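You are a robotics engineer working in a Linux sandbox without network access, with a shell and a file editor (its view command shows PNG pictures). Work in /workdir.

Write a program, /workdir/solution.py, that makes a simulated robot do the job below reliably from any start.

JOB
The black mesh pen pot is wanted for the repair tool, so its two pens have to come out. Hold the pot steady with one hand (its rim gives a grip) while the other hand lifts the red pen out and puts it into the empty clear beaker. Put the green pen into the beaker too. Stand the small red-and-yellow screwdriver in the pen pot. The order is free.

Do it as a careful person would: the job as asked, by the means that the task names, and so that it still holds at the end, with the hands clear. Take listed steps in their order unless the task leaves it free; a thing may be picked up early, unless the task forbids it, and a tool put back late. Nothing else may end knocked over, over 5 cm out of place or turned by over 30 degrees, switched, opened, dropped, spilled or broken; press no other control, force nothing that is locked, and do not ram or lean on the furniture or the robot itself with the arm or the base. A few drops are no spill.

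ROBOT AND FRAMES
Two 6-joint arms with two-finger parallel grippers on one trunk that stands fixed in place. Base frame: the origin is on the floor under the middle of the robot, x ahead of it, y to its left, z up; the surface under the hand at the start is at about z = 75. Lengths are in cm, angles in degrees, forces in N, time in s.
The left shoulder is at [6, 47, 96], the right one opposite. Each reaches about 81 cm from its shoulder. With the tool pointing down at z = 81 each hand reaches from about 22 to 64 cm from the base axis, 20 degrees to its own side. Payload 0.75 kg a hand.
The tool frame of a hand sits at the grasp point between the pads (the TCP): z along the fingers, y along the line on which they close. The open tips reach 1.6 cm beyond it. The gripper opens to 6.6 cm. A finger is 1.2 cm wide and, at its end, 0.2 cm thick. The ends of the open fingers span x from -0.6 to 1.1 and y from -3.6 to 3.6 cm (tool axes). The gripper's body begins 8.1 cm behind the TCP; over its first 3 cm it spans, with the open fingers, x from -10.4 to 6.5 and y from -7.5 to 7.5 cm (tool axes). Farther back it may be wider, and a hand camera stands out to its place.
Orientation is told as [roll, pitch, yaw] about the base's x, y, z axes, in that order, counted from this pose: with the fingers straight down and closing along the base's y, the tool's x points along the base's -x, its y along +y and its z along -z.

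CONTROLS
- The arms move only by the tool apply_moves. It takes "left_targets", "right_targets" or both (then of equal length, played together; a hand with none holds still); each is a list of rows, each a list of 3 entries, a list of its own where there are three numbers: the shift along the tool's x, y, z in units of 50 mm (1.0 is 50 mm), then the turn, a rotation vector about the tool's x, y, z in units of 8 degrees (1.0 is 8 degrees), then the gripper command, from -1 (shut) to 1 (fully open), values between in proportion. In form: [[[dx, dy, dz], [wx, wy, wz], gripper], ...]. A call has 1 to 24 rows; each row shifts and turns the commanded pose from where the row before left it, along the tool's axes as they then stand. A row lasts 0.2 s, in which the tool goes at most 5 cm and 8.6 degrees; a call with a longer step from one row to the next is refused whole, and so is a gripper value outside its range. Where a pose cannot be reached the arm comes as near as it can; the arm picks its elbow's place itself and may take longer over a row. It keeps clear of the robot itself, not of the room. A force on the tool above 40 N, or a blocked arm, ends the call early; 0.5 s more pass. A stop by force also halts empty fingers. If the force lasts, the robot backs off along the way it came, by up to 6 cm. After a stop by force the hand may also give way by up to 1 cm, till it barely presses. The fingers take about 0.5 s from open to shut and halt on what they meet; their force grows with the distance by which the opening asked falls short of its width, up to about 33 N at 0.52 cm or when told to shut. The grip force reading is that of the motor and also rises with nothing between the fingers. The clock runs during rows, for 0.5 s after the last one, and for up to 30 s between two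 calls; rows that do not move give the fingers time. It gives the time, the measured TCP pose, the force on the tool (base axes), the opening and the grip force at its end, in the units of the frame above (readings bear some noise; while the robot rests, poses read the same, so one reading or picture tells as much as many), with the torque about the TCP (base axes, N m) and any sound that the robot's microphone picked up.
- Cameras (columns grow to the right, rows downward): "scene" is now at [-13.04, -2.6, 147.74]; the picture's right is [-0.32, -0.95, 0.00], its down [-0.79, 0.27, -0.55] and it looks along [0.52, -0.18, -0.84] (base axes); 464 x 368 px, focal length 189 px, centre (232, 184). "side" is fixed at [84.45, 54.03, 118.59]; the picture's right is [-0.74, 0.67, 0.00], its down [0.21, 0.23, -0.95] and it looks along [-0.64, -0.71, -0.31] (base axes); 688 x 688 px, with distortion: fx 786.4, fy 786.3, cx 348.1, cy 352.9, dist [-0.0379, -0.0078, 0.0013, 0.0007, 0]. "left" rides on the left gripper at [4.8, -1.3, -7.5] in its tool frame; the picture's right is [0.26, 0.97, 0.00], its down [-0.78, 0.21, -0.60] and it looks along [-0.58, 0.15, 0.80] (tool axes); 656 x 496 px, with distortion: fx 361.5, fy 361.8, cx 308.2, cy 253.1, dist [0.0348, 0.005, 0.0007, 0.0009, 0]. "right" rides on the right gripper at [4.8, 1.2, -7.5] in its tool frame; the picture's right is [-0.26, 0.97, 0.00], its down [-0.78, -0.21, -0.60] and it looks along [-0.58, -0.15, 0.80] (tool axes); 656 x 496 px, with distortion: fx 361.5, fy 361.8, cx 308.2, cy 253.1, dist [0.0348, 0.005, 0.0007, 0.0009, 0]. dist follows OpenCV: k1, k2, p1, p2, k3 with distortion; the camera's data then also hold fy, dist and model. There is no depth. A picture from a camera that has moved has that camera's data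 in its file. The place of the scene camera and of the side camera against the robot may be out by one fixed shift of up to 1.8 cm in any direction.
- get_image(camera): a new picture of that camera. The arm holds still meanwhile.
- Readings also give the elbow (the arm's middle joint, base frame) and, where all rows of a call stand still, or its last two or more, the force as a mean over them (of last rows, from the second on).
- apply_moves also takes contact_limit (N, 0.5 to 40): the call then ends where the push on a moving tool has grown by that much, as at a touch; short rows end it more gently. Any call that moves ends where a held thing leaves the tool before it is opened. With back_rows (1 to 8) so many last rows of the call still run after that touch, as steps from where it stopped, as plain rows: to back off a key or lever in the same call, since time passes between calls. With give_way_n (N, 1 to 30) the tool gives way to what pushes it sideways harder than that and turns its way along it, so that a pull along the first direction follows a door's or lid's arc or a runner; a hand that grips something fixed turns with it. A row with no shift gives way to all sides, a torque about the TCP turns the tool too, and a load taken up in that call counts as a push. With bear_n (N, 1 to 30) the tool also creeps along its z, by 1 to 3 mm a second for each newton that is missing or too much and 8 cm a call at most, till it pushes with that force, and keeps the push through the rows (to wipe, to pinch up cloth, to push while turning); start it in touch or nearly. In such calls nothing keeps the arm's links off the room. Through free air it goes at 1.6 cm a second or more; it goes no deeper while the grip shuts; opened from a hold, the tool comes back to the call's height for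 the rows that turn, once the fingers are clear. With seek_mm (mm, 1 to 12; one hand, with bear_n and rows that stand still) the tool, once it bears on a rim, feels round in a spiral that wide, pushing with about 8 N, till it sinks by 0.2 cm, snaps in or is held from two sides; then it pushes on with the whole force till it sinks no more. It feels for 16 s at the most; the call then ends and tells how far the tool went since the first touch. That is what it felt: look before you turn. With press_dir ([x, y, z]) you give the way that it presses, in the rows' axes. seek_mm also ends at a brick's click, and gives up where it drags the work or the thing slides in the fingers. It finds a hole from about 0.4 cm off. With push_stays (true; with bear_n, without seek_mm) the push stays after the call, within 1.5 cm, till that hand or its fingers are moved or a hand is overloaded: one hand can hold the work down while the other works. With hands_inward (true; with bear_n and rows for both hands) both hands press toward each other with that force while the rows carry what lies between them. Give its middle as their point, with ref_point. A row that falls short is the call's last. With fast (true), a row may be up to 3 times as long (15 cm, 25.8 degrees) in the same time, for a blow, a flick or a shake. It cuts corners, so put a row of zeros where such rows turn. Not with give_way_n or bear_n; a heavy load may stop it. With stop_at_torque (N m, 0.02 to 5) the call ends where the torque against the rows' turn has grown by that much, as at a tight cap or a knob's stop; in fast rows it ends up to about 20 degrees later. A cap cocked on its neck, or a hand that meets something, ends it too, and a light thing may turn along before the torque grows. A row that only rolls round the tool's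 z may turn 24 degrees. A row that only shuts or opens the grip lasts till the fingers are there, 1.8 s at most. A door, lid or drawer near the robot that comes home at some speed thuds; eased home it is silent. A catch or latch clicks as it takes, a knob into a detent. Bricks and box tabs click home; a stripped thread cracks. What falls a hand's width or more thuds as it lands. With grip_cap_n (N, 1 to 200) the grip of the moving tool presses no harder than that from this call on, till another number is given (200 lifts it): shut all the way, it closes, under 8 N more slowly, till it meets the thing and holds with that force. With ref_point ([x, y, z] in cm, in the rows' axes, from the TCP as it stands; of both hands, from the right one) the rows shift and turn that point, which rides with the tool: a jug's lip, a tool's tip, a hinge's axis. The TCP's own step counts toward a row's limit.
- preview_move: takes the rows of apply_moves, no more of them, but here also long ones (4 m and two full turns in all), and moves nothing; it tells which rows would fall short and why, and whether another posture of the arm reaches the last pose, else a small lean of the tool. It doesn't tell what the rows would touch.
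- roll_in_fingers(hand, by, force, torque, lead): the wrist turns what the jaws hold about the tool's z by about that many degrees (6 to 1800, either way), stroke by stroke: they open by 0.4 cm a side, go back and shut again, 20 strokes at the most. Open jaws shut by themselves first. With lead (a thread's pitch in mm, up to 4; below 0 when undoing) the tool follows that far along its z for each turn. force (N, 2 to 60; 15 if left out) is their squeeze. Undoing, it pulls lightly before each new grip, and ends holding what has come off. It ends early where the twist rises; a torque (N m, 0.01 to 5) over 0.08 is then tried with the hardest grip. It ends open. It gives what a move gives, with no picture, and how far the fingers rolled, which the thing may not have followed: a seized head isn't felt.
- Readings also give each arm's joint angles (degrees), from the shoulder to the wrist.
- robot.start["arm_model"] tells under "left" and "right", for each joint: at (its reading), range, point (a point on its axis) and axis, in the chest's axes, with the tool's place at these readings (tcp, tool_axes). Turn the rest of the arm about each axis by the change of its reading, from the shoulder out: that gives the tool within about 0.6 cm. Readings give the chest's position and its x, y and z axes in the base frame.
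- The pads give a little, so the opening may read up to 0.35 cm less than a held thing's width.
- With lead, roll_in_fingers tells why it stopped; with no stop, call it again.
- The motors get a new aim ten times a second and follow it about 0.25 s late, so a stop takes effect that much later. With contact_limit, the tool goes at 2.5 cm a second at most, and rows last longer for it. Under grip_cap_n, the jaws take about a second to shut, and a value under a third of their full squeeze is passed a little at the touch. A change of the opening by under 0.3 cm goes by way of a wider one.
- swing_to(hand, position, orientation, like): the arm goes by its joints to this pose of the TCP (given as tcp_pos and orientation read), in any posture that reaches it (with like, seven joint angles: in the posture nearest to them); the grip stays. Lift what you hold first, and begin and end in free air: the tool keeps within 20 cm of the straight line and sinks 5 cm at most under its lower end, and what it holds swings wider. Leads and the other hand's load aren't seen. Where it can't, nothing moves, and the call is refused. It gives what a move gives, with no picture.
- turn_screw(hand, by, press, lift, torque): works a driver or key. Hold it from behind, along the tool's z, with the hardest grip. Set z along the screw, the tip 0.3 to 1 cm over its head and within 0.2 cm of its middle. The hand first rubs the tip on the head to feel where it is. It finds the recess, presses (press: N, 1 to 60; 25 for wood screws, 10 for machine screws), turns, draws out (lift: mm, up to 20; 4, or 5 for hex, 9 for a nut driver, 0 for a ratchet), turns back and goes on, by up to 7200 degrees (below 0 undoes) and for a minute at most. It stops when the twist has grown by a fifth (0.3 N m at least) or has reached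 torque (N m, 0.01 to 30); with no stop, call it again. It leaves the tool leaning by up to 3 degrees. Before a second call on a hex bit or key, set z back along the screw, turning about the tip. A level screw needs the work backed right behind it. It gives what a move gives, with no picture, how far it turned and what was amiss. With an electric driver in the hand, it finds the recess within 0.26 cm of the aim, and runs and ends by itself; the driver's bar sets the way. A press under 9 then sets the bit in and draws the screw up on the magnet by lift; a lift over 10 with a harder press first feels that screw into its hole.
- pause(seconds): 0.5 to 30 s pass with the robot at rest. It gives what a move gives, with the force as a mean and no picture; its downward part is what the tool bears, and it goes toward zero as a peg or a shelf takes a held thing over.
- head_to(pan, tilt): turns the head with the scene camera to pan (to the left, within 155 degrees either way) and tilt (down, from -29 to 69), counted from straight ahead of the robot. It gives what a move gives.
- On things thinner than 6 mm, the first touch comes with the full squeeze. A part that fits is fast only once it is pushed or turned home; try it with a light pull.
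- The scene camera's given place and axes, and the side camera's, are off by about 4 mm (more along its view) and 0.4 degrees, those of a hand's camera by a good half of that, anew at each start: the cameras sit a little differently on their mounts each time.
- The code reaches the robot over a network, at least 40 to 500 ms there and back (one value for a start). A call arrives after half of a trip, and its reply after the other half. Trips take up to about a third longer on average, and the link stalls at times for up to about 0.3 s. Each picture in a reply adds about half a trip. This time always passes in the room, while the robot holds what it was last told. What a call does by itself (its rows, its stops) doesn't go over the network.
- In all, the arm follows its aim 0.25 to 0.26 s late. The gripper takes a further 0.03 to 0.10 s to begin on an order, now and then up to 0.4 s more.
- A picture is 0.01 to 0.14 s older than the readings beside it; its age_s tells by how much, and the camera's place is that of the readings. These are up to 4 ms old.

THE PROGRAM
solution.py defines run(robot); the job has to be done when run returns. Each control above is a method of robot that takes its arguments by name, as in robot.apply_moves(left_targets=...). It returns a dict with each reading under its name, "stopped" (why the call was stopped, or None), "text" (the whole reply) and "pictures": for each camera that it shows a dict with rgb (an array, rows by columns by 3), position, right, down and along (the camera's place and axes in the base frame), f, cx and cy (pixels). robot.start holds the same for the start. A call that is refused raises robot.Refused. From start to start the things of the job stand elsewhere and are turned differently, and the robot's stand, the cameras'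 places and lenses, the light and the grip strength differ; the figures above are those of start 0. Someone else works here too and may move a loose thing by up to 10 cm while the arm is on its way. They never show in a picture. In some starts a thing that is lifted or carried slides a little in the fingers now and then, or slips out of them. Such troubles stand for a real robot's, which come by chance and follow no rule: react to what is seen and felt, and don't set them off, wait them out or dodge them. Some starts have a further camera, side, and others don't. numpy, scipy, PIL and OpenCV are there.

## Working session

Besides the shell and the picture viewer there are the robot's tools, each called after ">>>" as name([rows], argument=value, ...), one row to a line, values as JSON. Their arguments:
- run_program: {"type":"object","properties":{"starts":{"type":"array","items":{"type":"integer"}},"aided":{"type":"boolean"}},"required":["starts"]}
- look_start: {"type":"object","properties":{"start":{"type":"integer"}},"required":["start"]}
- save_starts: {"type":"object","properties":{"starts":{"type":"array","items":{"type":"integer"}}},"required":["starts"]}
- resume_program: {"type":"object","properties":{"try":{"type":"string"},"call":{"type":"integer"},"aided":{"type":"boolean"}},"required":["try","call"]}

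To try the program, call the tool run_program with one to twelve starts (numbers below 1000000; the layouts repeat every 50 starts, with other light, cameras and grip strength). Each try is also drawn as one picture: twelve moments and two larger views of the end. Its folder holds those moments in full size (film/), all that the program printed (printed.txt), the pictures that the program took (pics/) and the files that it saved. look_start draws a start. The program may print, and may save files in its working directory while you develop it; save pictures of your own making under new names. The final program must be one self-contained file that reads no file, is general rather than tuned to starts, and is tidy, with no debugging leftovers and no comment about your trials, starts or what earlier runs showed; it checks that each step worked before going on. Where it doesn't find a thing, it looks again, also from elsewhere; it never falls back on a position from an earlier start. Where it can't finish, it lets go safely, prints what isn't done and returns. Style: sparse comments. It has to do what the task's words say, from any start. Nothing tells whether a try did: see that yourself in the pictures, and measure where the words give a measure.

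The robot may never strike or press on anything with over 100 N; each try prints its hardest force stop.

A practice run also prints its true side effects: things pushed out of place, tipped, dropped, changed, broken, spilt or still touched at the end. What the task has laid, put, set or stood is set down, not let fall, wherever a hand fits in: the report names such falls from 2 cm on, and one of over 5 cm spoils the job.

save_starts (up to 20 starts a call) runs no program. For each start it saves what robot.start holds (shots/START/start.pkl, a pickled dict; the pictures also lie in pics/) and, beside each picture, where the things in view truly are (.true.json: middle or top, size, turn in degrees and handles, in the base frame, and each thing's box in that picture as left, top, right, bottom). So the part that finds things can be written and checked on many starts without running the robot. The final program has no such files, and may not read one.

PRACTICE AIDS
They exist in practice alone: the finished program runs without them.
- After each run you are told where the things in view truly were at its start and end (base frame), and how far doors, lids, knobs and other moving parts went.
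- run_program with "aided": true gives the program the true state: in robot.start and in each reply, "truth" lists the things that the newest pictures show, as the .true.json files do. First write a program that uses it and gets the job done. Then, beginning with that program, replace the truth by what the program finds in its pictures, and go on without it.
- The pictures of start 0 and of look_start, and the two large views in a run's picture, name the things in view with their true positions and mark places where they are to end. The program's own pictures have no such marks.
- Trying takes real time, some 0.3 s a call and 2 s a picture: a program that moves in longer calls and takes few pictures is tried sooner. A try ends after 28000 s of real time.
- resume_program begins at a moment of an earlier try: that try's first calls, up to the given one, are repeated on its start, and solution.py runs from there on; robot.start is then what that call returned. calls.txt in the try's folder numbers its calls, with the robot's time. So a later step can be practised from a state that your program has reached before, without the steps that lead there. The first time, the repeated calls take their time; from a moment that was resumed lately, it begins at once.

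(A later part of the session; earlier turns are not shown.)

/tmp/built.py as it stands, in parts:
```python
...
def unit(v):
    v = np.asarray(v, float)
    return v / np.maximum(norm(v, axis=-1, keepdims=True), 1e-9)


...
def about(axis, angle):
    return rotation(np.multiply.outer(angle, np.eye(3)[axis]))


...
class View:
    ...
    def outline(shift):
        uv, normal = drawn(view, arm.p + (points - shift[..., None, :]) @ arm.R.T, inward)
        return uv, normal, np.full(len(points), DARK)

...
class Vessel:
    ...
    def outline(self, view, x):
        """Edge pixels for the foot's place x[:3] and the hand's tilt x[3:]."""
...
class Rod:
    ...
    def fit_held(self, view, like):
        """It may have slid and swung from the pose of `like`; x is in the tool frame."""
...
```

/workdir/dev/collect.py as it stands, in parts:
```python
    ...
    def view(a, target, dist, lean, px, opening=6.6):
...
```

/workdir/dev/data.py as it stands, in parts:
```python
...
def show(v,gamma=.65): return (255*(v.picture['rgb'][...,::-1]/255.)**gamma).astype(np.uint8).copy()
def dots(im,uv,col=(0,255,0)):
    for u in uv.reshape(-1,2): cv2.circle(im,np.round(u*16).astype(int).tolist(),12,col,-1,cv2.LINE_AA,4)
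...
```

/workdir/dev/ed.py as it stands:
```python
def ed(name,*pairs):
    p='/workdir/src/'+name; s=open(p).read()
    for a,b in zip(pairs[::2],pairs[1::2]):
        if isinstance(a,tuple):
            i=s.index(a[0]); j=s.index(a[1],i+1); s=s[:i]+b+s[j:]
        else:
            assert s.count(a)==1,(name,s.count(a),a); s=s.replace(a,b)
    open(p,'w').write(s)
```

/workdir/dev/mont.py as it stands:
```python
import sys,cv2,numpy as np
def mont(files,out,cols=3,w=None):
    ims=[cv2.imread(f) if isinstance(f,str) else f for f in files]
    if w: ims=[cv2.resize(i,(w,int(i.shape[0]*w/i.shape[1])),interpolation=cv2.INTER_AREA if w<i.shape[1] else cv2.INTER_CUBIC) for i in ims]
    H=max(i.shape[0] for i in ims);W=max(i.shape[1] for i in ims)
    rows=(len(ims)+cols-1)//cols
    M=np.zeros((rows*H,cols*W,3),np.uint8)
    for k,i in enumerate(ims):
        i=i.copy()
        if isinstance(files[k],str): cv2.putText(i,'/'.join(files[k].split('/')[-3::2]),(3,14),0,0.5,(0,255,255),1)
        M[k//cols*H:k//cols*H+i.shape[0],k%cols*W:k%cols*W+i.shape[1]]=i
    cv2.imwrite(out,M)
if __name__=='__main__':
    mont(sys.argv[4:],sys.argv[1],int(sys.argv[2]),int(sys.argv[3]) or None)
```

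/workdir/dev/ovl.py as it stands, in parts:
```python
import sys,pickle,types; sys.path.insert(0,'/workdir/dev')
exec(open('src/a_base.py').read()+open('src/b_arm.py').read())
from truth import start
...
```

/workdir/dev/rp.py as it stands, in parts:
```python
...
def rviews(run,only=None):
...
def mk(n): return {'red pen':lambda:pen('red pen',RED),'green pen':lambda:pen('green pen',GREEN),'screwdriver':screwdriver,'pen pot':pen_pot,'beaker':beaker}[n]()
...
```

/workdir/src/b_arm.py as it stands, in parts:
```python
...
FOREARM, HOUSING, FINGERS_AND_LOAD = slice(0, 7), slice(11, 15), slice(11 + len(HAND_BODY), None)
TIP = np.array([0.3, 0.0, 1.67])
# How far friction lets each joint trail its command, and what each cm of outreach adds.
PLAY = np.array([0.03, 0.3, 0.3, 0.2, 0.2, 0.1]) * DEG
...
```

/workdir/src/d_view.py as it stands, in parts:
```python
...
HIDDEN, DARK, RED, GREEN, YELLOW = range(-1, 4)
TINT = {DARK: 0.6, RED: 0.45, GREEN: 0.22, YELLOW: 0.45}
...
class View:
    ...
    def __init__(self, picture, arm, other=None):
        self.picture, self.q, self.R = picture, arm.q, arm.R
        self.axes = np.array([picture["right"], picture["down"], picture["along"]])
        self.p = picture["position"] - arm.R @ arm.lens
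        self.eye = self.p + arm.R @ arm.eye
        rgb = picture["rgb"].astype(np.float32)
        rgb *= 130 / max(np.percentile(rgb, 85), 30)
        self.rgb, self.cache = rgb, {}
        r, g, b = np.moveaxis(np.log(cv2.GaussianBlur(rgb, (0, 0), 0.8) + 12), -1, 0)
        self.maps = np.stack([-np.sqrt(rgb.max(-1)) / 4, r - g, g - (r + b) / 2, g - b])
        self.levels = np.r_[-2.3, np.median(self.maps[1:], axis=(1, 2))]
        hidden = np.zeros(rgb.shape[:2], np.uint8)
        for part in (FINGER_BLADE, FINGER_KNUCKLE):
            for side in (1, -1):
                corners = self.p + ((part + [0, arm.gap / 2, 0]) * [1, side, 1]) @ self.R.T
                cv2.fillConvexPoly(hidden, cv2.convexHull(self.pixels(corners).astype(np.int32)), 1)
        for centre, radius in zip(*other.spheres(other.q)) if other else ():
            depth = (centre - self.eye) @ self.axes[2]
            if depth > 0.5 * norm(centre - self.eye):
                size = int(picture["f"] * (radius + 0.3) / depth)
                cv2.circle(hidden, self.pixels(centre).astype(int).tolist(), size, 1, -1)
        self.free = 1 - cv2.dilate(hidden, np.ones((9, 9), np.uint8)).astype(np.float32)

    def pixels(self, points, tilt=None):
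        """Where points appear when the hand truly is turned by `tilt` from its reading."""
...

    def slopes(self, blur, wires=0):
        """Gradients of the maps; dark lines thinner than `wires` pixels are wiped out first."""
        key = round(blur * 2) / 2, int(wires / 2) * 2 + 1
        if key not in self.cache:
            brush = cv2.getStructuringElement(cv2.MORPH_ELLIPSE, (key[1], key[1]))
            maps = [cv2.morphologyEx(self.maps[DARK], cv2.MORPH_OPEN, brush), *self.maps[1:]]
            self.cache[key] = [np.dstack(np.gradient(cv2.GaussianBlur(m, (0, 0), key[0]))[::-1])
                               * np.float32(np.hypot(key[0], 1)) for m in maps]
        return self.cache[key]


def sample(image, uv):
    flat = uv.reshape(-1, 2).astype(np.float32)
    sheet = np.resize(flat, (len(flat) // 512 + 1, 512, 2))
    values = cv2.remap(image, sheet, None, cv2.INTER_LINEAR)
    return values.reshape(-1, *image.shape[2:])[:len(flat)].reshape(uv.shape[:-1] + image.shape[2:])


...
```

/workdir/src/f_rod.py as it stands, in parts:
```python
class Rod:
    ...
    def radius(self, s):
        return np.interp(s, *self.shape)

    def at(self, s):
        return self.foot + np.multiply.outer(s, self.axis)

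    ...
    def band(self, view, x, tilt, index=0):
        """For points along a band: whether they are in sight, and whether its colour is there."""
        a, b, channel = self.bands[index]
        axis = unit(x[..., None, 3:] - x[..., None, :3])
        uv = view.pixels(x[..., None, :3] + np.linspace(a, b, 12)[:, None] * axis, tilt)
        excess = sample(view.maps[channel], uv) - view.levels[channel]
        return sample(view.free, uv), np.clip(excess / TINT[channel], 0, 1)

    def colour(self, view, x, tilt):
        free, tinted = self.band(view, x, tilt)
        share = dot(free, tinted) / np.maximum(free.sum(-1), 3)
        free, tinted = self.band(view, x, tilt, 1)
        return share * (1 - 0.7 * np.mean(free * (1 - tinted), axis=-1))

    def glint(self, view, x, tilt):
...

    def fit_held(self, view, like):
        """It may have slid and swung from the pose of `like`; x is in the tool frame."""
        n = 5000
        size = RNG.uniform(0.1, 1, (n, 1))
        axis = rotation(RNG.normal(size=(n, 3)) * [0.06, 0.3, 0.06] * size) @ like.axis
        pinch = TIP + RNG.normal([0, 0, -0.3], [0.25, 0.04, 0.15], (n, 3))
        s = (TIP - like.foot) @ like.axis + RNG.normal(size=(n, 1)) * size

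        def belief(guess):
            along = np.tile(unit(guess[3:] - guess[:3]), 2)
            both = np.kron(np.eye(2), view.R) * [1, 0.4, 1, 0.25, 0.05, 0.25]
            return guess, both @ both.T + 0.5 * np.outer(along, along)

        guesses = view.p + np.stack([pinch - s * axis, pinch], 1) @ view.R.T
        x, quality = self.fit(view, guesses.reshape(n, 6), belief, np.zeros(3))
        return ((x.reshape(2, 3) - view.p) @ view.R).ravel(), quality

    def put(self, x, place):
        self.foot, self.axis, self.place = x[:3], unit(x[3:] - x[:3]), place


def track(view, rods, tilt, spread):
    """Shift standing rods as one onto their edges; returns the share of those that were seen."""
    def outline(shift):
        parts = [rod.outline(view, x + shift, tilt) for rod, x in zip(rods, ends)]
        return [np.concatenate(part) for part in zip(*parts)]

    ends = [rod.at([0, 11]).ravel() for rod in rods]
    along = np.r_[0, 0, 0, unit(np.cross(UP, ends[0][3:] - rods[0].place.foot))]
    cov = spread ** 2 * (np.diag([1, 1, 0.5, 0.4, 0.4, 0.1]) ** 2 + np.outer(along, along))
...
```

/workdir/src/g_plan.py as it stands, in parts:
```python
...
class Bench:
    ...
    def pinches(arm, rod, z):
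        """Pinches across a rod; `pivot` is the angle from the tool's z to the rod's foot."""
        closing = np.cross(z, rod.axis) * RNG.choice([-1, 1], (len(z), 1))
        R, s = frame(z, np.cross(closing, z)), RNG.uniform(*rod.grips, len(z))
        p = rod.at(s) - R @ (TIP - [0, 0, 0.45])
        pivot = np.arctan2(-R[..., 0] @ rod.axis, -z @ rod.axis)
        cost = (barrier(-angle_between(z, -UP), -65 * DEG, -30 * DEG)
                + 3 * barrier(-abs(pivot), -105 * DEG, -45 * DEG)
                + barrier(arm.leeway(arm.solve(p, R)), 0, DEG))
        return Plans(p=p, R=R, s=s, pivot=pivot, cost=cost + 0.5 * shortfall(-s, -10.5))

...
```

>>> run_program(starts=[2], aided=true)

```text
start 2: the program ran to its end; ended at 309 s after 169 calls; force stops 0; side effects: none; picture: runs/015_start2/film.png
truly, at the start (base frame, cm): pen pot middle [26.9, -8.3, 79.9], turned 139.0 degrees; pen middle [26.9, -7.2, 81.4], turned 139.0 degrees; beaker top [31.4, 7.1, 75.4], turned -81.0 degrees; pen middle [25.7, -8.6, 81.4], turned 136.0 degrees; red screwdriver middle [58.1, -17.2, 75.7], turned -151.0 degrees; pen pot top [26.9, -8.3, 75.4], turned 139.0 degrees; lab beaker middle [31.4, 7.3, 79.7], turned -81.0 degrees; thumb stick middle [47.6, -7.0, 78.2], turned to -0.0 degrees (shut 0.0, open 20.0); thumb stick middle [53.7, -3.9, 78.3], turned to -0.0 degrees (shut 0.0, open 20.0); ribbon cable middle [50.4, -9.3, 77.7], turned to 0.1 degrees (shut 0.0, open 50.0); opened gamepad middle [51.6, -6.6, 76.6], turned -90.0 degrees; worn battery pack middle [46.8, -9.4, 75.3], turned -34.0 degrees; ribbon loop middle [52.1, -10.3, 78.1], turned to -0.0 degrees (shut 0.0, open 50.0); flex tail middle [57.3, -7.4, 78.4], turned to -0.0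 degrees (shut 0.0, open 50.0); flex contact pad middle [54.6, -12.6, 78.3], turned to 1.5 degrees (shut 0.0, open 50.0); key board middle [55.6, -9.1, 77.2], turned -90.0 degrees
truly, at the end (base frame, cm): pen pot middle [26.9, -8.8, 79.9], turned 132.0 degrees; pen middle [30.6, 7.3, 81.5], turned -169.0 degrees; beaker top [31.4, 7.1, 75.4], turned -82.0 degrees; pen middle [30.5, 5.8, 81.8], turned 177.0 degrees; red screwdriver middle [28.0, -7.9, 80.2], turned 114.0 degrees; pen pot top [26.9, -8.8, 75.4], turned 132.0 degrees; iron's power key middle [47.8, 36.6, 77.2], slid to -0.0 (shut 0.0, open 0.2); cordless soldering iron middle [47.8, 36.7, 76.2], turned -90.0 degrees; pair of tweezers middle [48.2, -24.9, 75.5], turned -134.0 degrees; tweezer leg middle [47.8, -26.1, 75.5], turned to -0.0 degrees (shut 0.0, open 4.0); soldering tray middle [51.5, 36.0, 75.7], turned -90.0 degrees; green circuit board middle [54.2, 31.0, 75.6], turned -90.0 degrees; swivel cap middle [27.0, -5.5, 85.5], turned to 2.6 degrees (shut 0.0, open 360.0); inner frame middle [54.3, -24.3, 75.7], turned -123.0 degrees; kitchen scale tare button middle [47.4, 56.5, 76.9], slid to -0.0 (shut 0.0, open 0.2); flex contact pad middle [54.6, -12.6, 78.2], turned to 1.6 degrees (shut 0.0, open 50.0)
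truly, parts that move: thumb stick turns from 0 (shut) to 20 (open) degrees: -0 at the start, -0 to -0 on the way, -0 at the end; thumb stick turns from 0 (shut) to 20 (open) degrees: -0 at the start, -0 to -0 on the way, -0 at the end; ribbon cable turns from 0 (shut) to 50 (open) degrees: 0.1 at the start, 0.1 to 0.1 on the way, 0.1 at the end; ribbon loop turns from 0 (shut) to 50 (open) degrees: -0 at the start, -0 to -0 on the way, -0 at the end; flex tail turns from 0 (shut) to 50 (open) degrees: -0 at the start, -0 to -0 on the way, -0 at the end; flex contact pad turns from 0 (shut) to 50 (open) degrees: 1.5 at the start, 1.5 to 1.6 on the way, 1.6 at the end; tweezer leg turns from 0 (shut) to 4 (open) degrees: -0 at the start, -0 to -0 on the way, -0 at the end; swivel cap turns from 0 (shut) to 360 (open) degrees: -0 at the start, -0 to 2.6 on the way, 2.6 at the end
67 Setback: the left arm stopped: stopped in row 15 (left hand): the held thing left the tool; the commanded pose
68 Setback: the green pen is not in the fingers.
122 Setback: no free way for the left arm.
122 Setback: no free way for the left arm.
152 Setback: the target has moved.
169 Done: both pens are in the beaker and the screwdriver stands in the pen pot.
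```

```bash
cd /workdir; awk '$1>=25' runs/015_start2/trace.txt | cut -c1-170
```

```text
25     pen pot  q [0.73] [26.67 -8.33 74.76] d [ 0.22 -0.36  0.19] tilt [-0.7  2.  -0.5]
25     red pen q 0.77 [ 29.08 -10.17  75.27] [-0.4   0.37  0.84]
25     green pen q 0.77 [ 27.64 -11.31  75.21] [-0.33  0.41  0.85]
25 pick left red pen cost 4.0 s 12.0 pivot 12
25 close_in left cost 4.0 s 12.0 pivot 12  
29     pen pot  q [0.83] [26.61 -8.63 75.09] d [-0.06 -0.29  0.22] tilt [-0.8  2.1  0.2]
29     track 2 red pen q 0.74 tool shift [0.08 0.01 0.19]
29     track 1 red pen q 0.74 tool shift [ 0.   -0.01  0.  ]
30       glide left [22.16 -3.42 90.7 ] err [-0.05 -0.01 -0.02] F [-3.1, 15.8, -0.3] gap 1.56
31     pen pot  q [0.91] [26.62 -8.68 75.12] d [ 0.01 -0.05  0.07] tilt [-0.9  2.3  0.5]
31     track 2 red pen q 0.79 tool shift [-0.02 -0.02 -0.01]
31     track 1 red pen q 0.79 tool shift [0.   0.01 0.  ]
32       glide left [22.16 -3.45 90.72] err [-0.05  0.02 -0.04] F [-2.5, 14.1, -1.3] gap 1.56
33       glide left [23.16 -4.38 88.63] err [-0.13  0.07  0.05] F [-5.0, 14.1, 2.2] gap 1.56
34       glide left [23.85 -5.02 87.21] err [ 0.1  -0.08  0.05] F [-4.1, 15.3, 2.2] gap 1.56
35       glide left [24.17 -5.32 86.54] err [-0.04 -0.04 -0.02] F [-3.0, 10.0, 3.4] gap 1.56
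36       grip left 0 gap 0.8 18.8
37       grip left 0 gap 0.8 18.4
38       glide left [22.68 -4.26 93.59] err [ 0.1   0.22 -0.22] F [1.1, -2.3, -9.0] gap 0.81
38 sort_out left pen pot 
39     red pen q 0.68 [28.32 -9.11 82.13] [-0.41  0.38  0.83]
39     green pen q 0.16 [ 26.22 -10.57  77.69] [-0.16  0.35  0.92]
40       glide left [21.72 -3.53 98.3 ] err [-0.09 -0.1  -0.11] F [0.8, -1.8, -8.7] gap 0.8
40 stand left
41     red pen q 0.6 [25.87 -8.   86.54] [-0.27  0.31  0.91]
43     beaker  q [0.89] [31.72  7.22 74.56] d [-0.13 -0.06 -0.13] tilt [-0.2  0.9  0.3]
43     red pen q 0.76 [33.92  3.19 88.36] [-0.36  0.12  0.93]
43 close_in left cost 0.5  
45     red pen q 0.76 [30.26  6.38 87.31] [-0.29 -0.09  0.95]
45     beaker  q [0.82] [31.76  7.2  74.75] d [ 0.04 -0.01 -0.03] tilt [-0.1  0.8  0.2]
46       glide left [ 26.17   5.24 100.78] err [-0.01 -0.05 -0.03] F [8.6, -19.3, 3.0] gap 0.8
47       glide left [28.42  5.96 91.71] err [-0.08 -0.02  0.09] F [-0.3, -2.5, 6.1] gap 0.8
48       glide left [28.83  6.09 90.06] err [ 0.04 -0.04  0.01] F [-1.7, 1.0, 5.3] gap 0.8
49       glide left [29.02  6.15 89.29] err [-0.    0.08 -0.02] F [-0.2, -1.2, 5.6] gap 0.8
50       grip left 1.9 gap 1.9 0.2
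51       glide left [28.78  6.02 94.2 ] err [-0.14  0.06 -0.16] F [0.3, -1.4, -7.9] gap 1.9
51 look_into left beaker 
53     beaker  q [0.87] [31.68  7.23 74.69] d [-0.08  0.03 -0.18] tilt [-0.6 -0.3 -0.1]
53     red pen q 0.65 [33.72  7.75 75.05] [-0.45 -0.09  0.89]
53 look_into left pen pot 
55     pen pot  q [0.93] [26.74 -8.82 75.33] d [ 0.12 -0.15  0.27] tilt [-1.8  2.1  0.1]
55     green pen q 0.68 [ 27.72 -11.64  75.75] [-0.36  0.35  0.87]
55 pick left green pen cost 1.2 s 12.2 pivot 9
55 close_in left cost 1.2 s 12.2 pivot 9  
57     pen pot  q [0.63] [26.6  -8.73 75.16] d [-0.14  0.1  -0.  ] tilt [-1.   1.5  0.4]
57     track 1 green pen q 0.85 tool shift [ 0.   -0.02  0.14]
57     track 1 green pen q 0.83 tool shift [-0. -0.  0.]
58       glide left [21.14 -5.13 91.43] err [ 0.26 -0.05  0.19] F [0.8, -0.5, 4.8] gap 1.58
59     pen pot  q [0.66] [26.64 -8.6  75.22] d [0.04 0.12 0.14] tilt [-0.7  1.5  0.6]
59     track 1 green pen q 0.84 tool shift [-0.04  0.04 -0.02]
59     track 1 green pen q 0.84 tool shift [-0.  0.  0.]
60       glide left [21.14 -5.05 91.52] err [-0.09  0.08 -0.45] F [4.1, -16.7, -3.2] gap 1.58
61       glide left [21.9  -5.97 89.32] err [0.03 0.15 0.18] F [-3.9, 13.8, 1.7] gap 1.58
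62       glide left [21.9  -5.97 89.32] err [ 0.04 -0.03  0.06] F [-4.3, 12.5, 2.5] gap 1.58
63       glide left [22.42 -6.6  87.83] err [ 0.   -0.09  0.01] F [-3.8, 14.5, 1.1] gap 1.58
64       glide left [22.66 -6.9  87.12] err [-0.06  0.06 -0.  ] F [-4.1, 11.2, 3.8] gap 1.58
65       grip left 0 gap 0.79 14.0
66       grip left 0 gap 0.79 13.4
67   [call 67 apply_moves stopped in row 15 (left hand): the held thing left the tool; the commanded pose is now the measured one ['stopped in row 15 (left hand): the hel
67 PRINT Setback: the left arm stopped: stopped in row 15 (left hand): the held thing left the tool; the commanded pose is now the measured one.
68       glide left [21.62 -4.02 99.  ] err [ 0.    0.19 -0.49] F [0.7, -2.0, -9.0] gap 0.0
68 stand left
68 PRINT Setback: the green pen is not in the fingers.
68 release_pot
69       grip right 2.8 gap 2.78 0.1
70       glide right [ 26.78 -12.24  88.  ] err [0.01 0.07 0.48] F [-2.8, -0.7, -9.1] gap 2.78
70 find_rod  green pen
70 look_into right pen pot  
72     pen pot  q [0.91] [26.62 -8.02 74.44] d [-0.02  0.59 -0.67] tilt [-1.   5.1  0.8]
72     green pen q 0.8 [23.44 -9.   74.95] [0.54 0.19 0.82]
72 hold_pot
77     pen pot  q [0.92] [26.43 -8.66 75.13] d [-0.19 -0.64  0.41] tilt [-0.4  2.3  1.4]
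77 close_in left cost 7.9  
79     pen pot  q [0.84] [26.51 -8.84 75.05] d [ 0.08 -0.18 -0.02] tilt [-0.2  2.4 -0. ]
80       glide left [ 22.7  -10.31  89.35] err [ 0.25  0.06 -0.03] F [-1.2, 16.3, 2.5] gap 2.81
81     pen pot  q [0.89] [26.57 -8.98 75.11] d [ 0.06 -0.14  0.09] tilt [-0.2  2.  -2.2]
82       glide left [ 22.77 -10.45  89.41] err [-0.05 -0.01 -0.03] F [-1.3, 17.9, 1.0] gap 2.81
83       glide left [ 23.27 -10.98  87.55] err [-0.23 -0.04  0.05] F [-2.6, 14.8, 4.5] gap 2.81
84       glide left [ 23.27 -10.98  87.55] err [-0.02  0.03  0.03] F [-1.2, 14.1, 3.0] gap 2.81
85       glide left [ 23.7  -11.44  85.97] err [ 0.07 -0.05 -0.01] F [-2.2, 15.6, 4.4] gap 2.81
86       glide left [ 23.9  -11.65  85.23] err [-0.01 -0.02  0.2 ] F [-2.1, 8.8, 4.1] gap 2.81
87       glide left [ 23.9  -11.65  85.23] err [-0.06 -0.05 -0.02] F [-1.8, 7.3, 4.9] gap 2.81
88       grip left 0 gap 0.52 13.4
88 look_into right pen pot 
90     pen pot  q [0.79] [26.43 -8.51 74.68] d [-0.14  0.46 -0.38] tilt [-2.1  5.5  0.8]
90     green pen q 0.72 [23.4  -9.41 75.13] [0.53 0.15 0.83]
90 pick right green pen cost 1.6 s 12.2 pivot 17
90 close_in right cost 1.6 s 12.2 pivot 17  
92     pen pot  q [0.84] [26.73 -8.14 74.75] d [ 0.3   0.37 -0.09] tilt [-2.   4.1  0.8]
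92     track 1 green pen q 0.81 tool shift [0.01 0.07 0.06]
92     track 1 green pen q 0.82 tool shift [ 0.   -0.01  0.  ]
93       glide right [32.34 -6.63 91.08] err [0.04 0.16 0.23] F [14.8, 19.2, -0.2] gap 1.64
94     pen pot  q [0.9] [26.61 -8.18 74.96] d [-0.12 -0.04  0.08] tilt [-2.   5.6  1.2]
94     track 1 green pen q 0.8 tool shift [0.01 0.01 0.05]
94     track 1 green pen q 0.8 tool shift [-0. -0.  0.]
95       glide right [32.2  -6.66 91.23] err [ 0.03 -0.03  0.02] F [14.3, 18.5, 0.3] gap 1.64
96       glide right [31.48 -6.81 88.84] err [-0.06 -0.02 -0.1 ] F [3.2, 3.5, 5.5] gap 1.64
97       glide right [31.   -6.91 87.22] err [-0.11 -0.03  0.11] F [4.2, 4.4, 4.5] gap 1.64
98       glide right [30.77 -6.96 86.45] err [0.05 0.03 0.17] F [3.1, 2.9, 4.8] gap 1.64
99       glide right [30.77 -6.96 86.45] err [-0.09  0.02 -0.09] F [3.1, 4.0, 5.4] gap 1.64
100       grip right 0 gap 0.78 9.8
101       grip right 0 gap 0.78 9.6
102       glide right [32.5  -6.4  93.47] err [-0.06  0.02 -0.16] F [-2.0, -2.0, -9.0] gap 0.78
103       glide right [33.71 -6.05 98.2 ] err [ 0.07 -0.04 -0.11] F [-15.7, -18.4, -6.9] gap 0.78
103 stand right
104     green pen q 0.84 [27.81 -7.72 86.15] [0.46 0.12 0.88]
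107     beaker  q [0.74] [31.4   7.77 74.61] d [-0.28  0.54 -0.24] tilt [-3.7  2.9  0.8]
107     green pen q 0.89 [38.11  6.45 88.77] [-0.3  -0.1   0.95]
107 close_in right cost 1.9  
109     green pen q 0.82 [31.39  5.97 87.47] [-0.14  0.01  0.99]
109     beaker  q [0.73] [31.56  8.01 74.62] d [ 0.16  0.24 -0.18] tilt [-3.8  2.5 -0.1]
110       glide right [ 29.73   6.11 100.53] err [-0.04 -0.06 -0.12] F [12.5, 27.1, 7.3] gap 0.82
111     green pen q 0.83 [32.23  6.97 87.09] [-0.18 -0.05  0.98]
111     beaker  q [0.77] [31.61  8.09 74.69] d [ 0.04  0.09 -0.12] tilt [-3.3  2.6 -0.9]
112       glide right [ 29.79   6.26 100.47] err [-0.12 -0.12 -0.03] F [-12.6, -25.4, -9.5] gap 0.82
113       glide right [30.89  6.57 91.46] err [0.05 0.15 0.11] F [1.0, 2.9, 5.6] gap 0.82
114       glide right [30.89  6.57 91.46] err [ 0.05 -0.04 -0.13] F [12.0, 22.2, -1.5] gap 0.82
115       glide right [31.09  6.63 89.77] err [-0.06  0.05 -0.09] F [0.0, 0.2, 5.2] gap 0.82
116       glide right [31.19  6.66 88.98] err [0.01 0.02 0.18] F [1.4, 5.1, 6.8] gap 0.82
117       grip right 1.9 gap 1.93 0.0
118       glide right [31.25  5.83 93.93] err [-0.07 -0.2  -0.17] F [-2.0, -2.4, -8.6] gap 1.93
118 look_into right beaker 
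120     beaker  q [0.74] [31.51  8.05 74.65] d [-0.1  -0.04 -0.19] tilt [-2.5  2.1 -0.8]
120     red pen q 0.56 [33.61  8.89 75.04] [-0.45 -0.13  0.88]
120     green pen q 0.51 [29.54  7.92 75.15] [-0.03 -0.13  0.99]
120 release_pot
121       grip left 2.8 gap 2.82 0.1
122       glide left [ 22.77 -10.45  89.41] err [ 0.04  0.3  -0.25] F [2.5, -12.5, -7.4] gap 2.82
122 find_rod  screwdriver
122 PRINT Setback: no free way for the left arm.
122 release_pot
122 find_rod  screwdriver
122 PRINT Setback: no free way for the left arm.
122 release_pot
122 find_rod  screwdriver
126     screwdriver q 0.99 [ 64.6  -12.89  75.91] [-0.84 -0.55 -0.02]
128     screwdriver q 1.0 [ 63.35 -12.99  75.89] [-0.83 -0.56 -0.01]
128 pick right screwdriver cost 0.7 s 9.4 pivot -68
128 sink_onto right cost 0.7 s 9.4 pivot -68 
131     screwdriver q 0.89 [ 63.   -13.43  75.92] [-0.84 -0.54 -0.02]
132       glide right [ 54.01 -19.27  82.05] err [ 0.11 -0.14 -0.03] F [15.2, 8.4, -4.6] gap 4.36
133     screwdriver q 0.87 [ 62.92 -13.34  75.97] [-0.84 -0.55 -0.02]
134       glide right [ 53.94 -19.2   82.11] err [0.04 0.1  0.07] F [15.8, 10.1, -6.5] gap 4.36
135     screwdriver q 0.86 [ 62.97 -13.35  76.  ] [-0.84 -0.54 -0.02]
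136       glide right [ 55.2  -18.42  78.64] err [-0.17 -0.12 -0.02] F [-14.4, -8.2, 5.3] gap 2.16
137     screwdriver q 0.86 [ 62.67 -13.4   76.  ] [-0.84 -0.54 -0.03]
138       glide right [ 54.86 -18.42  78.6 ] err [0.13 0.05 0.02] F [17.5, 9.4, -7.3] gap 2.16
139     screwdriver q 0.9 [ 62.61 -13.38  76.05] [-0.84 -0.54 -0.02]
140       glide right [ 54.83 -18.43  78.7 ] err [-0.04  0.01  0.02] F [16.2, 9.6, -7.1] gap 2.16
141       heave right -1.0 [ 54.38 -18.67  77.75] gap 2.16
142       heave right -0.32 [ 54.18 -18.76  77.25] gap 2.16
143       grip right 0 gap 1.21 6.1
144       grip right 0 gap 1.13 33.0
145       heave right 2.2 [ 54.64 -18.48  79.23] gap 1.13
146       glide right [ 54.18 -18.76  84.25] err [0.25 0.09 0.28] F [15.0, 7.9, -6.0] gap 1.13
146 stand right
147     screwdriver q 0.86 [ 63.   -13.11  83.66] [-0.83 -0.56 -0.07]
150     pen pot  q [0.64] [26.84 -8.42 74.37] d [ 0.23 -0.24 -0.61] tilt [ 1.3  4.9 -0.3]
150     screwdriver q 0.84 [ 35.59 -19.37  86.16] [-0.16  0.42  0.89]
150 close_in right cost 0.9  
152     screwdriver q 0.72 [24.14 -8.29 83.68] [-0.18  0.2   0.96]
152     pen pot  q [0.48] [26.81 -7.89 74.64] d [-0.03  0.54 -0.05] tilt [-1.3  3.3 -0.8]
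152 PRINT Setback: the target has moved.
152 stand right
153     screwdriver q 0.58 [23.25 -8.41 82.87] [-0.11  0.2   0.97]
155     pen pot  q [0.82] [26.59 -8.12 74.92] d [-0.26  0.3   0.23] tilt [-1.4  5.2 -0.6]
155     screwdriver q 0.29 [37.82 -9.73 87.23] [-0.6  -0.08  0.8 ]
155 close_in right cost 0.6  
157     screwdriver q 0.73 [25.32 -8.99 88.84] [-0.3  -0.26  0.92]
157     pen pot  q [0.64] [26.4  -7.93 74.92] d [-0.19  0.18 -0.04] tilt [-1.6  4.2 -0.9]
158       glide right [ 21.74 -12.48  99.63] err [-0.    0.    0.09] F [13.0, 14.0, 2.1] gap 1.12
159     screwdriver q 0.38 [ 20.23 -10.77  86.85] [ 0.06 -0.14  0.99]
159     pen pot  q [0.7] [26.39 -7.95 74.89] d [-0.01 -0.02 -0.07] tilt [-1.6  4.4 -0.6]
160       glide right [ 21.73 -12.5   99.6 ] err [-0.07 -0.03 -0.06] F [10.8, 11.4, 1.1] gap 1.12
161       glide right [ 24.48 -10.41  90.15] err [-0.21 -0.01 -0.11] F [-11.1, -12.1, 1.4] gap 1.12
162       glide right [ 24.48 -10.41  90.15] err [ 0.04  0.03 -0.08] F [-11.2, -11.8, 0.1] gap 1.12
163       glide right [ 24.94 -10.06  88.55] err [ 0.03 -0.1   0.05] F [-11.6, -11.8, 0.9] gap 1.12
164       glide right [25.16 -9.89 87.8 ] err [ 0.06 -0.06 -0.07] F [-10.4, -12.1, 1.1] gap 1.12
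165       grip right 2.64 gap 2.62 0.0
166       glide right [ 27.48 -10.07  92.25] err [-0.07  0.03  0.11] F [-1.7, -1.8, -8.8] gap 2.62
166 look_into right pen pot 
168     pen pot  q [0.82] [26.71 -8.09 74.43] d [ 0.33 -0.13 -0.51] tilt [-1.3  4.8 -0.3]
168     screwdriver q 0.79 [28.4  -9.17 74.92] [-0.15  0.38  0.91]
168 release_pot
168 put_back left
168 put_back right
169 PRINT Done: both pens are in the beaker and the screwdriver stands in the pen pot.
```

```bash
cd /workdir; python dev/mont.py /tmp/m.png 4 490 runs/015_start2/ovl/{139,147,150,152,153,155,157,159}.jpg
```

```text
(no output)
```

View /tmp/m.png

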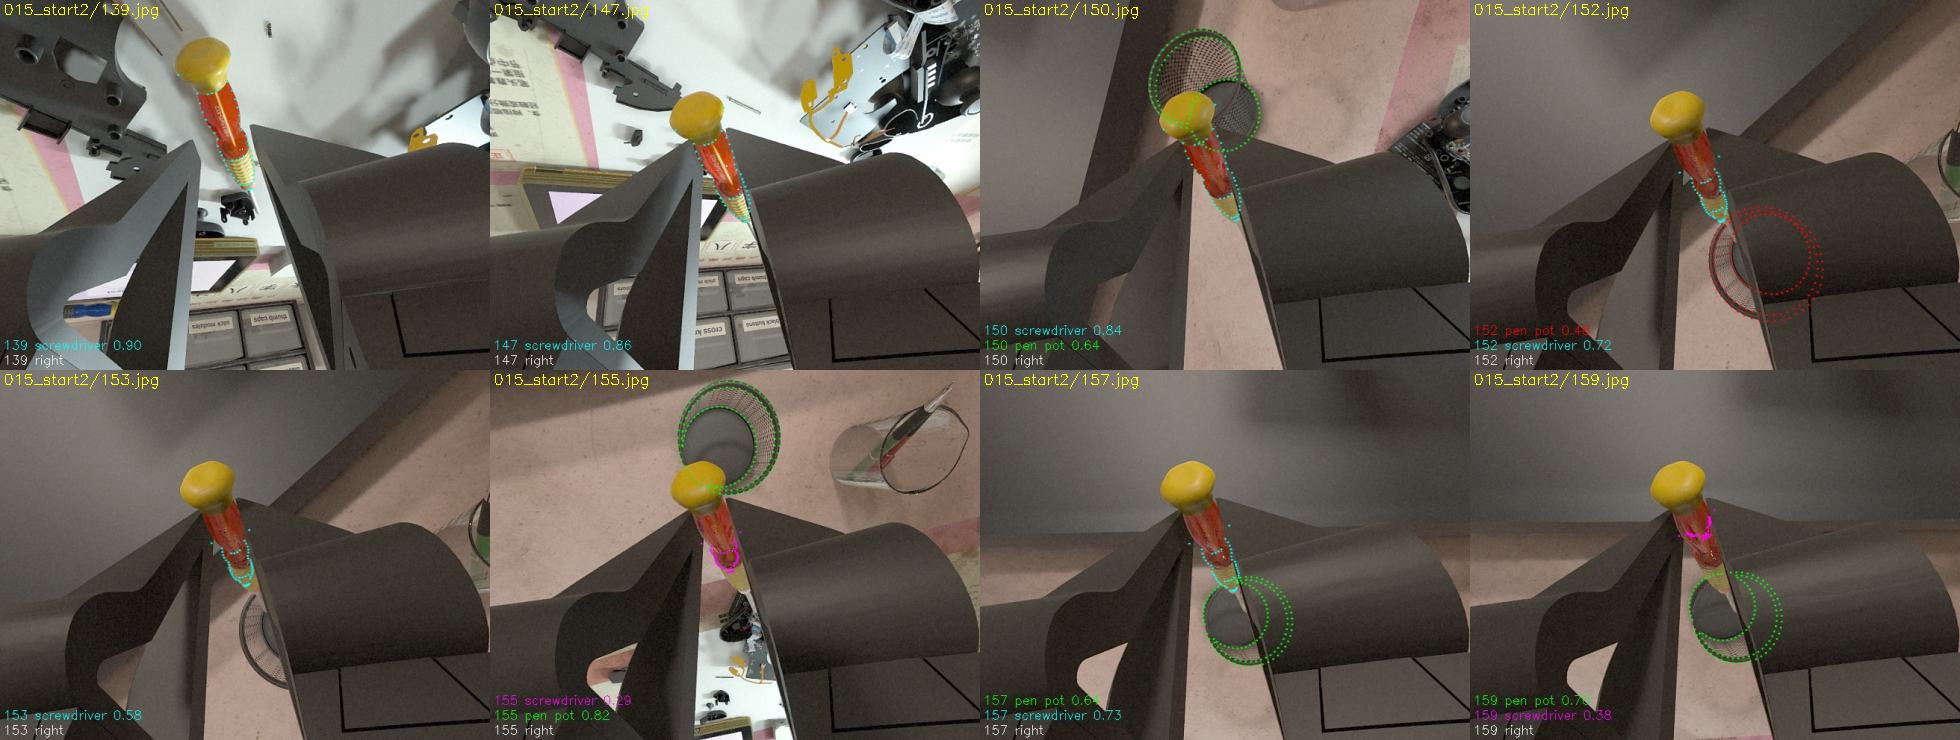

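```bash
cd /workdir/dev; cat > theld.py <<'E'
from rp import *
import os
def desc(r):
    s=(TIP-[0,0,.45]-r.foot)@r.axis; return 's%.1f pv%.0f y%.0f'%(s,np.arctan2(-r.axis[0],-r.axis[2])/DEG,np.arcsin(r.axis[1])/DEG)
ims=[]
for run in sys.argv[1:]:
    cur=None; lastn=-99
    for v in rviews(run,lambda r:r['arms'][r['arm']]['load']):
        l=v.arm.load
        if cur is None or cur.name!=l.name or v.n-lastn>12: cur=l; print('\n'+run,l.name,desc(l),end=': ')
        lastn=v.n; x,q=cur.fit_held(v,cur); r=mk(l.name); r.put(x,None)
        print('[%d %s q%.2f g%.2f]'%(v.n,desc(r),q,v.arm.gap),end=' ')
        if q>.45: cur=r
        im=show(v); dots(im,r.outline(v,(v.p+r.at([0,1])@v.R.T).ravel(),np.zeros(3))[0],(255,255,0) if q>.45 else (255,0,255)); f=f'/tmp/h/{run[:3]}_{run[9:]}_{v.n}.png'; os.makedirs('/tmp/h',exist_ok=True); cv2.imwrite(f,im[:340,190:430]); ims.append(f)
os.system('python mont.py /tmp/m.png 12 165 '+' '.join(ims[:72]))
E
python theld.py 010_start0 010_start1 010_start3 014_start2 015_start2
```

```text
Traceback (most recent call last):
  File "/workdir/dev/theld.py", line 8, in <module>
    for v in rviews(run,lambda r:r['arms'][r['arm']]['load']):
             ~~~~~~^^^^^^^^^^^^^^^^^^^^^^^^^^^^^^^^^^^^^^^^^^
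  File "/workdir/dev/rp.py", line 5, in rviews
    st,log=pickle.load(open(run+'/log.pkl','rb')); V=pickle.load(open(run+'/views.pkl','rb')); rb=types.SimpleNamespace(start=st)
                                                                 ~~~~^^^^^^^^^^^^^^^^^^^^^^^
FileNotFoundError: [Errno 2] No such file or directory: '/workdir/runs/010_start0/views.pkl'
```

```bash
cd /workdir/dev; python theld.py 014_start2 015_start2; cat > e1.py <<'E'
from ed import ed
ed('d_view.py','g - (r + b) / 2, g - b])','g - (r + b) / 2,\n                              g - b - (r - g) / 2])')
ed('f_rod.py',
'''        free, tinted = self.band(view, x, tilt, 1)
        return share * (1 - 0.7 * np.mean(free * (1 - tinted), axis=-1))
''','''        for index in range(1, len(self.bands)):
            free, tinted = self.band(view, x, tilt, index)
            share *= 1 - 0.7 * np.mean(free * (1 - tinted), axis=-1)
        return share
''')
E
python e1.py; python theld.py 014_start2 015_start2
```

```text
014_start2 screwdriver s9.5 pv-68 y0: [180 s9.7 pv-70 y1 q0.81 g1.14] [182 s9.5 pv-68 y-0 q0.81 g1.08] [184 s9.5 pv-69 y-0 q0.83 g1.08] [186 s9.6 pv-69 y-0 q0.79 g1.08] 
015_start2 red pen s11.9 pv13 y-0: [39 s12.1 pv11 y-2 q0.72 g0.81] [41 s11.6 pv6 y-1 q0.63 g0.80] [43 s12.6 pv9 y-0 q0.76 g0.80] [45 s12.7 pv6 y-1 q0.71 g0.80] 
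015_start2 green pen s12.1 pv17 y1: [104 s12.0 pv17 y0 q0.84 g0.78] [107 s12.7 pv15 y1 q0.89 g0.82] [109 s12.9 pv15 y1 q0.91 g0.82] [111 s11.9 pv17 y0 q0.82 g0.82] 
015_start2 screwdriver s9.8 pv-68 y0: [147 s12.9 pv-52 y5 q0.66 g1.13] [150 s15.9 pv-41 y8 q0.42 g1.13] [152 s14.1 pv-45 y8 q0.45 g1.12] [153 s16.0 pv-45 y8 q0.47 g1.12] [155 s15.1 pv-27 y11 q0.27 g1.12] [157 s16.0 pv-31 y6 q0.52 g1.12] [159 s17.3 pv-37 y7 q0.52 g1.12] 
014_start2 screwdriver s9.5 pv-68 y0: [180 s12.0 pv-61 y4 q0.62 g1.14] [182 s9.4 pv-68 y0 q0.64 g1.08] [184 s9.6 pv-69 y-0 q0.69 g1.08] [186 s9.5 pv-69 y-0 q0.67 g1.08] 
015_start2 red pen s11.9 pv13 y-0: [39 s12.1 pv11 y-2 q0.72 g0.81] [41 s11.6 pv6 y-1 q0.63 g0.80] [43 s12.6 pv9 y-0 q0.76 g0.80] [45 s12.7 pv6 y-1 q0.71 g0.80] 
015_start2 green pen s12.1 pv17 y1: [104 s12.0 pv17 y0 q0.84 g0.78] [107 s12.7 pv15 y1 q0.89 g0.82] [109 s12.9 pv15 y1 q0.91 g0.82] [111 s11.9 pv17 y0 q0.82 g0.82] 
015_start2 screwdriver s9.8 pv-68 y0: [147 s9.9 pv-69 y-2 q0.69 g1.13] [150 s10.0 pv-76 y-5 q0.74 g1.13] [152 s10.1 pv-79 y-4 q0.70 g1.12] [153 s10.1 pv-77 y-4 q0.65 g1.12] [155 s9.7 pv-70 y-2 q0.62 g1.12] [157 s9.9 pv-69 y-1 q0.62 g1.12] [159 s10.1 pv-79 y-5 q0.56 g1.12] 
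```

```bash
cd /workdir/dev; python mont.py /tmp/m.png 6 330 /tmp/h/015_2_{39,41,43,104,107,111,147,150,152,155}.png /tmp/h/014_2_{180,182}.png
```

```text
(no output)
```

View /tmp/m.png

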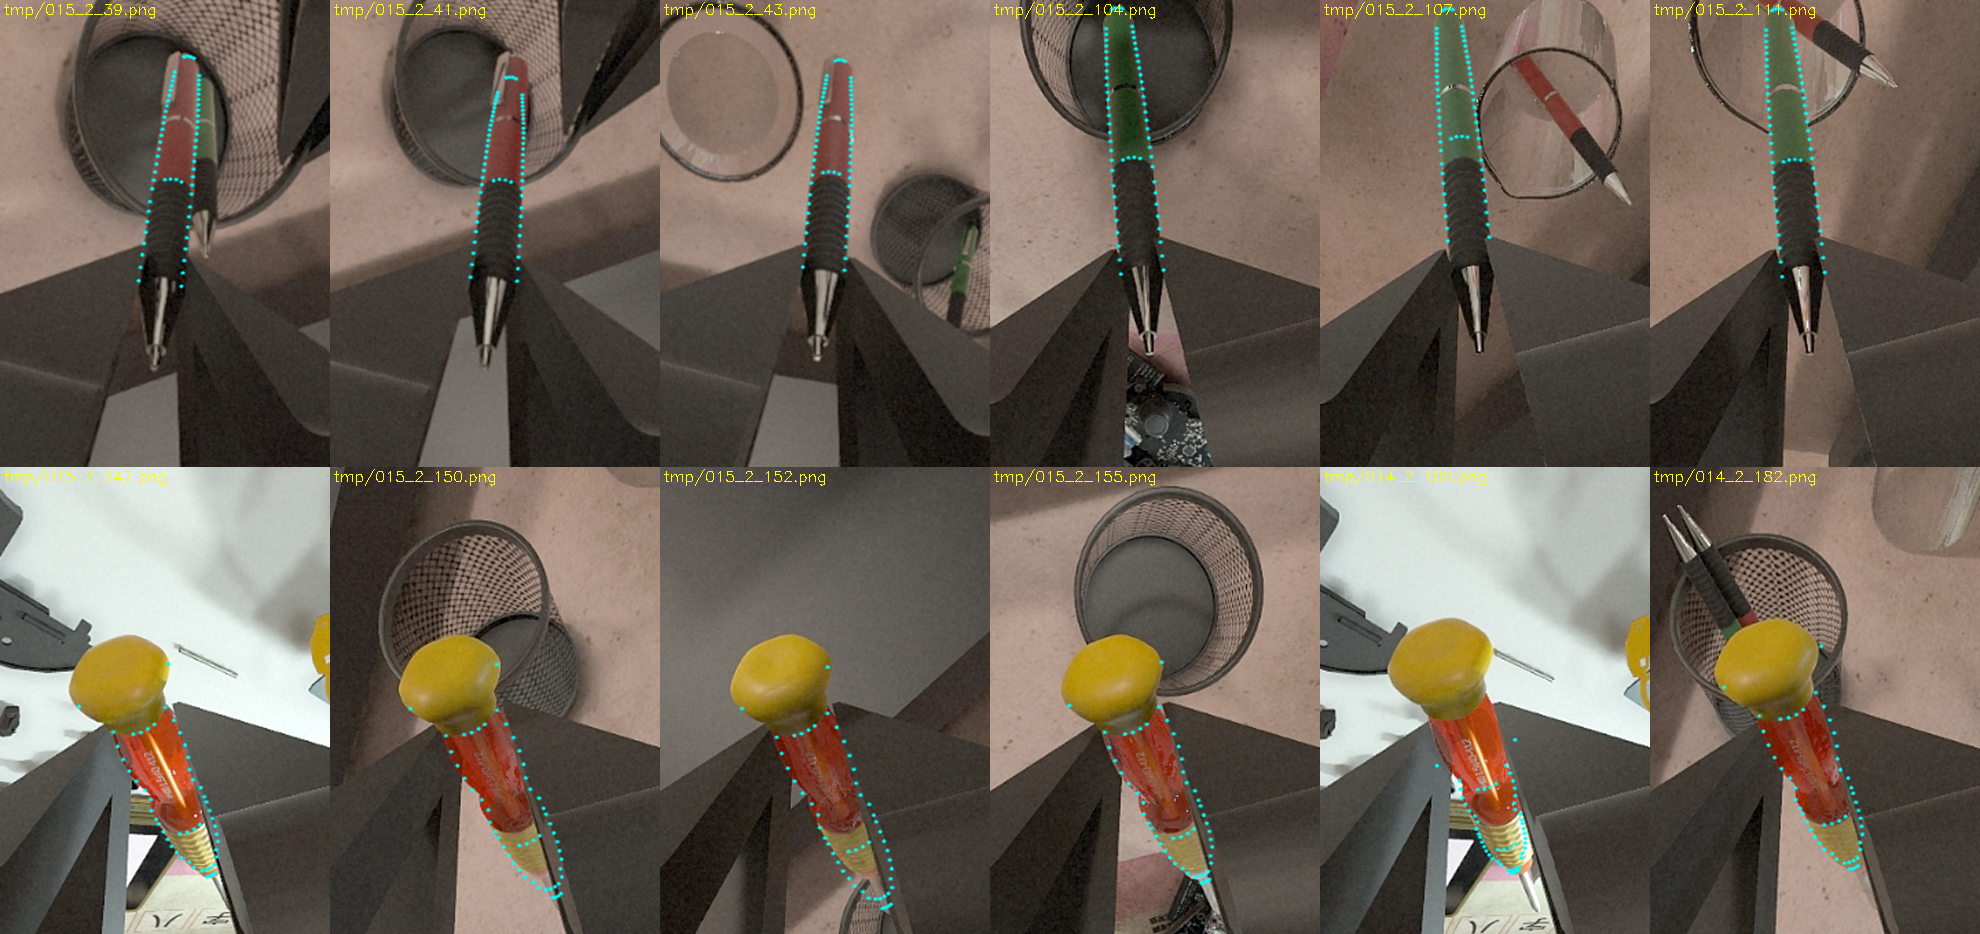

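```bash
cd /workdir/dev; cat > e1.py <<'E'
from ed import ed
ed('f_rod.py',
('    def fit_held','    def put'),
'''    def fit_held(self, view, like):
        """Its pose in the tool frame, slid or swung from that of `like`, and the pixels that tell so."""
        s = (PINCH - like.foot) @ like.axis
        best, sigma = np.zeros(4), [0.3, 0.2, 3 * DEG, 1 * DEG]
        for spread in (6, 1.5, 0.4):
            change = best + spread * RNG.normal(size=(1500, 4)) * RNG.uniform(size=(1500, 4))
            slide, aside, swing, skew = (change * sigma).T[..., None]
            axis = about(1, swing[:, 0]) @ like.axis + skew * [0, 1, 0]
            foot = like.at(s) + aside * np.cross(like.axis, [0, 1, 0]) - (s + slide) * axis
            cover = self.cover(view, view.p + foot @ view.R.T, axis @ view.R.T)
            doubt = np.log1p(change[:, ::2] ** 2).sum(1) + dot(change[:, 1::2], change[:, 1::2]) / 2
            k = np.argmax(cover - doubt)
            best = change[k]
        return np.r_[foot[k], foot[k] + axis[k]], cover[k]

    def cover(self, view, foot, axis):
        """For how many pixels of their length the bands show their colour rather than not."""
        across = unit(np.cross(axis, view.eye - foot))[:, None]
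        turn, total = np.array([-40, 0, 40])[:, None, None, None] * DEG, 0
        facing = np.cos(turn) * np.cross(across, axis[:, None]) + np.sin(turn) * across
        for a, b, channel in self.bands:
            if channel != DARK:
                s = np.linspace(a - 0.2, b + 0.2, 24)[:, None]
                uv = view.pixels(foot[:, None] + s * axis[:, None] + self.radius(s) * facing)
                vote = np.maximum(2 * view.tint(uv, channel) - 1, -sample(view.free, uv))
                total = total + dot(vote, norm(np.gradient(uv, axis=2), axis=-1)).mean(0)
        return total

''',
'''        excess = sample(view.maps[channel], uv) - view.levels[channel]
        return sample(view.free, uv), np.clip(excess / TINT[channel], 0, 1)
''','''        return sample(view.free, uv), view.tint(uv, channel)
''')
ed('d_view.py','''    def slopes(''','''    def tint(self, uv, channel):
        return np.clip(sample(self.maps[channel] - self.levels[channel], uv) / TINT[channel], 0, 1)

    def slopes(''','np.r_[-2.3, np.median(self.maps[1:], axis=(1, 2))]','np.float32([-2.3, *np.median(self.maps[1:], axis=(1, 2))])')
ed('b_arm.py','TIP = np.array([0.3, 0.0, 1.67])\n','TIP, PINCH = np.array([0.3, 0.0, 1.67]), np.array([0.3, 0.0, 1.22])\n')
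ed('g_plan.py','R @ (TIP - [0, 0, 0.45])','R @ PINCH')
E
python e1.py; sed -i 's/q>.45/q>20/g; s/q%.2f/q%.0f/' theld.py; time python theld.py 014_start2 015_start2;  python mont.py /tmp/m.png 6 330 /tmp/h/015_2_{39,41,43,104,107,111,147,150,152,155}.png /tmp/h/014_2_{180,182}.png
```

```text
014_start2 screwdriver s9.5 pv-68 y0: [180 s9.2 pv-69 y0 q123 g1.14] [182 s9.2 pv-68 y0 q129 g1.08] [184 s9.1 pv-68 y0 q133 g1.08] [186 s9.1 pv-68 y-0 q130 g1.08] 
015_start2 red pen s11.9 pv13 y-0: [39 s12.5 pv11 y-2 q70 g0.81] [41 s12.5 pv12 y-2 q87 g0.80] [43 s12.6 pv10 y-0 q72 g0.80] [45 s12.7 pv10 y-1 q75 g0.80] 
015_start2 green pen s12.1 pv17 y1: [104 s12.0 pv18 y0 q113 g0.78] [107 s12.0 pv17 y0 q107 g0.82] [109 s12.1 pv18 y0 q106 g0.82] [111 s12.3 pv18 y1 q104 g0.82] 
015_start2 screwdriver s9.8 pv-68 y0: [147 s9.5 pv-68 y-2 q115 g1.13] [150 s9.4 pv-67 y-1 q125 g1.13] [152 s9.2 pv-67 y-0 q127 g1.12] [153 s9.2 pv-66 y0 q126 g1.12] [155 s9.3 pv-67 y-1 q113 g1.12] [157 s9.3 pv-67 y-1 q122 g1.12] [159 s9.2 pv-67 y-1 q121 g1.12] 
real	0m3.010s
user	0m3.057s
sys	0m0.263s
```

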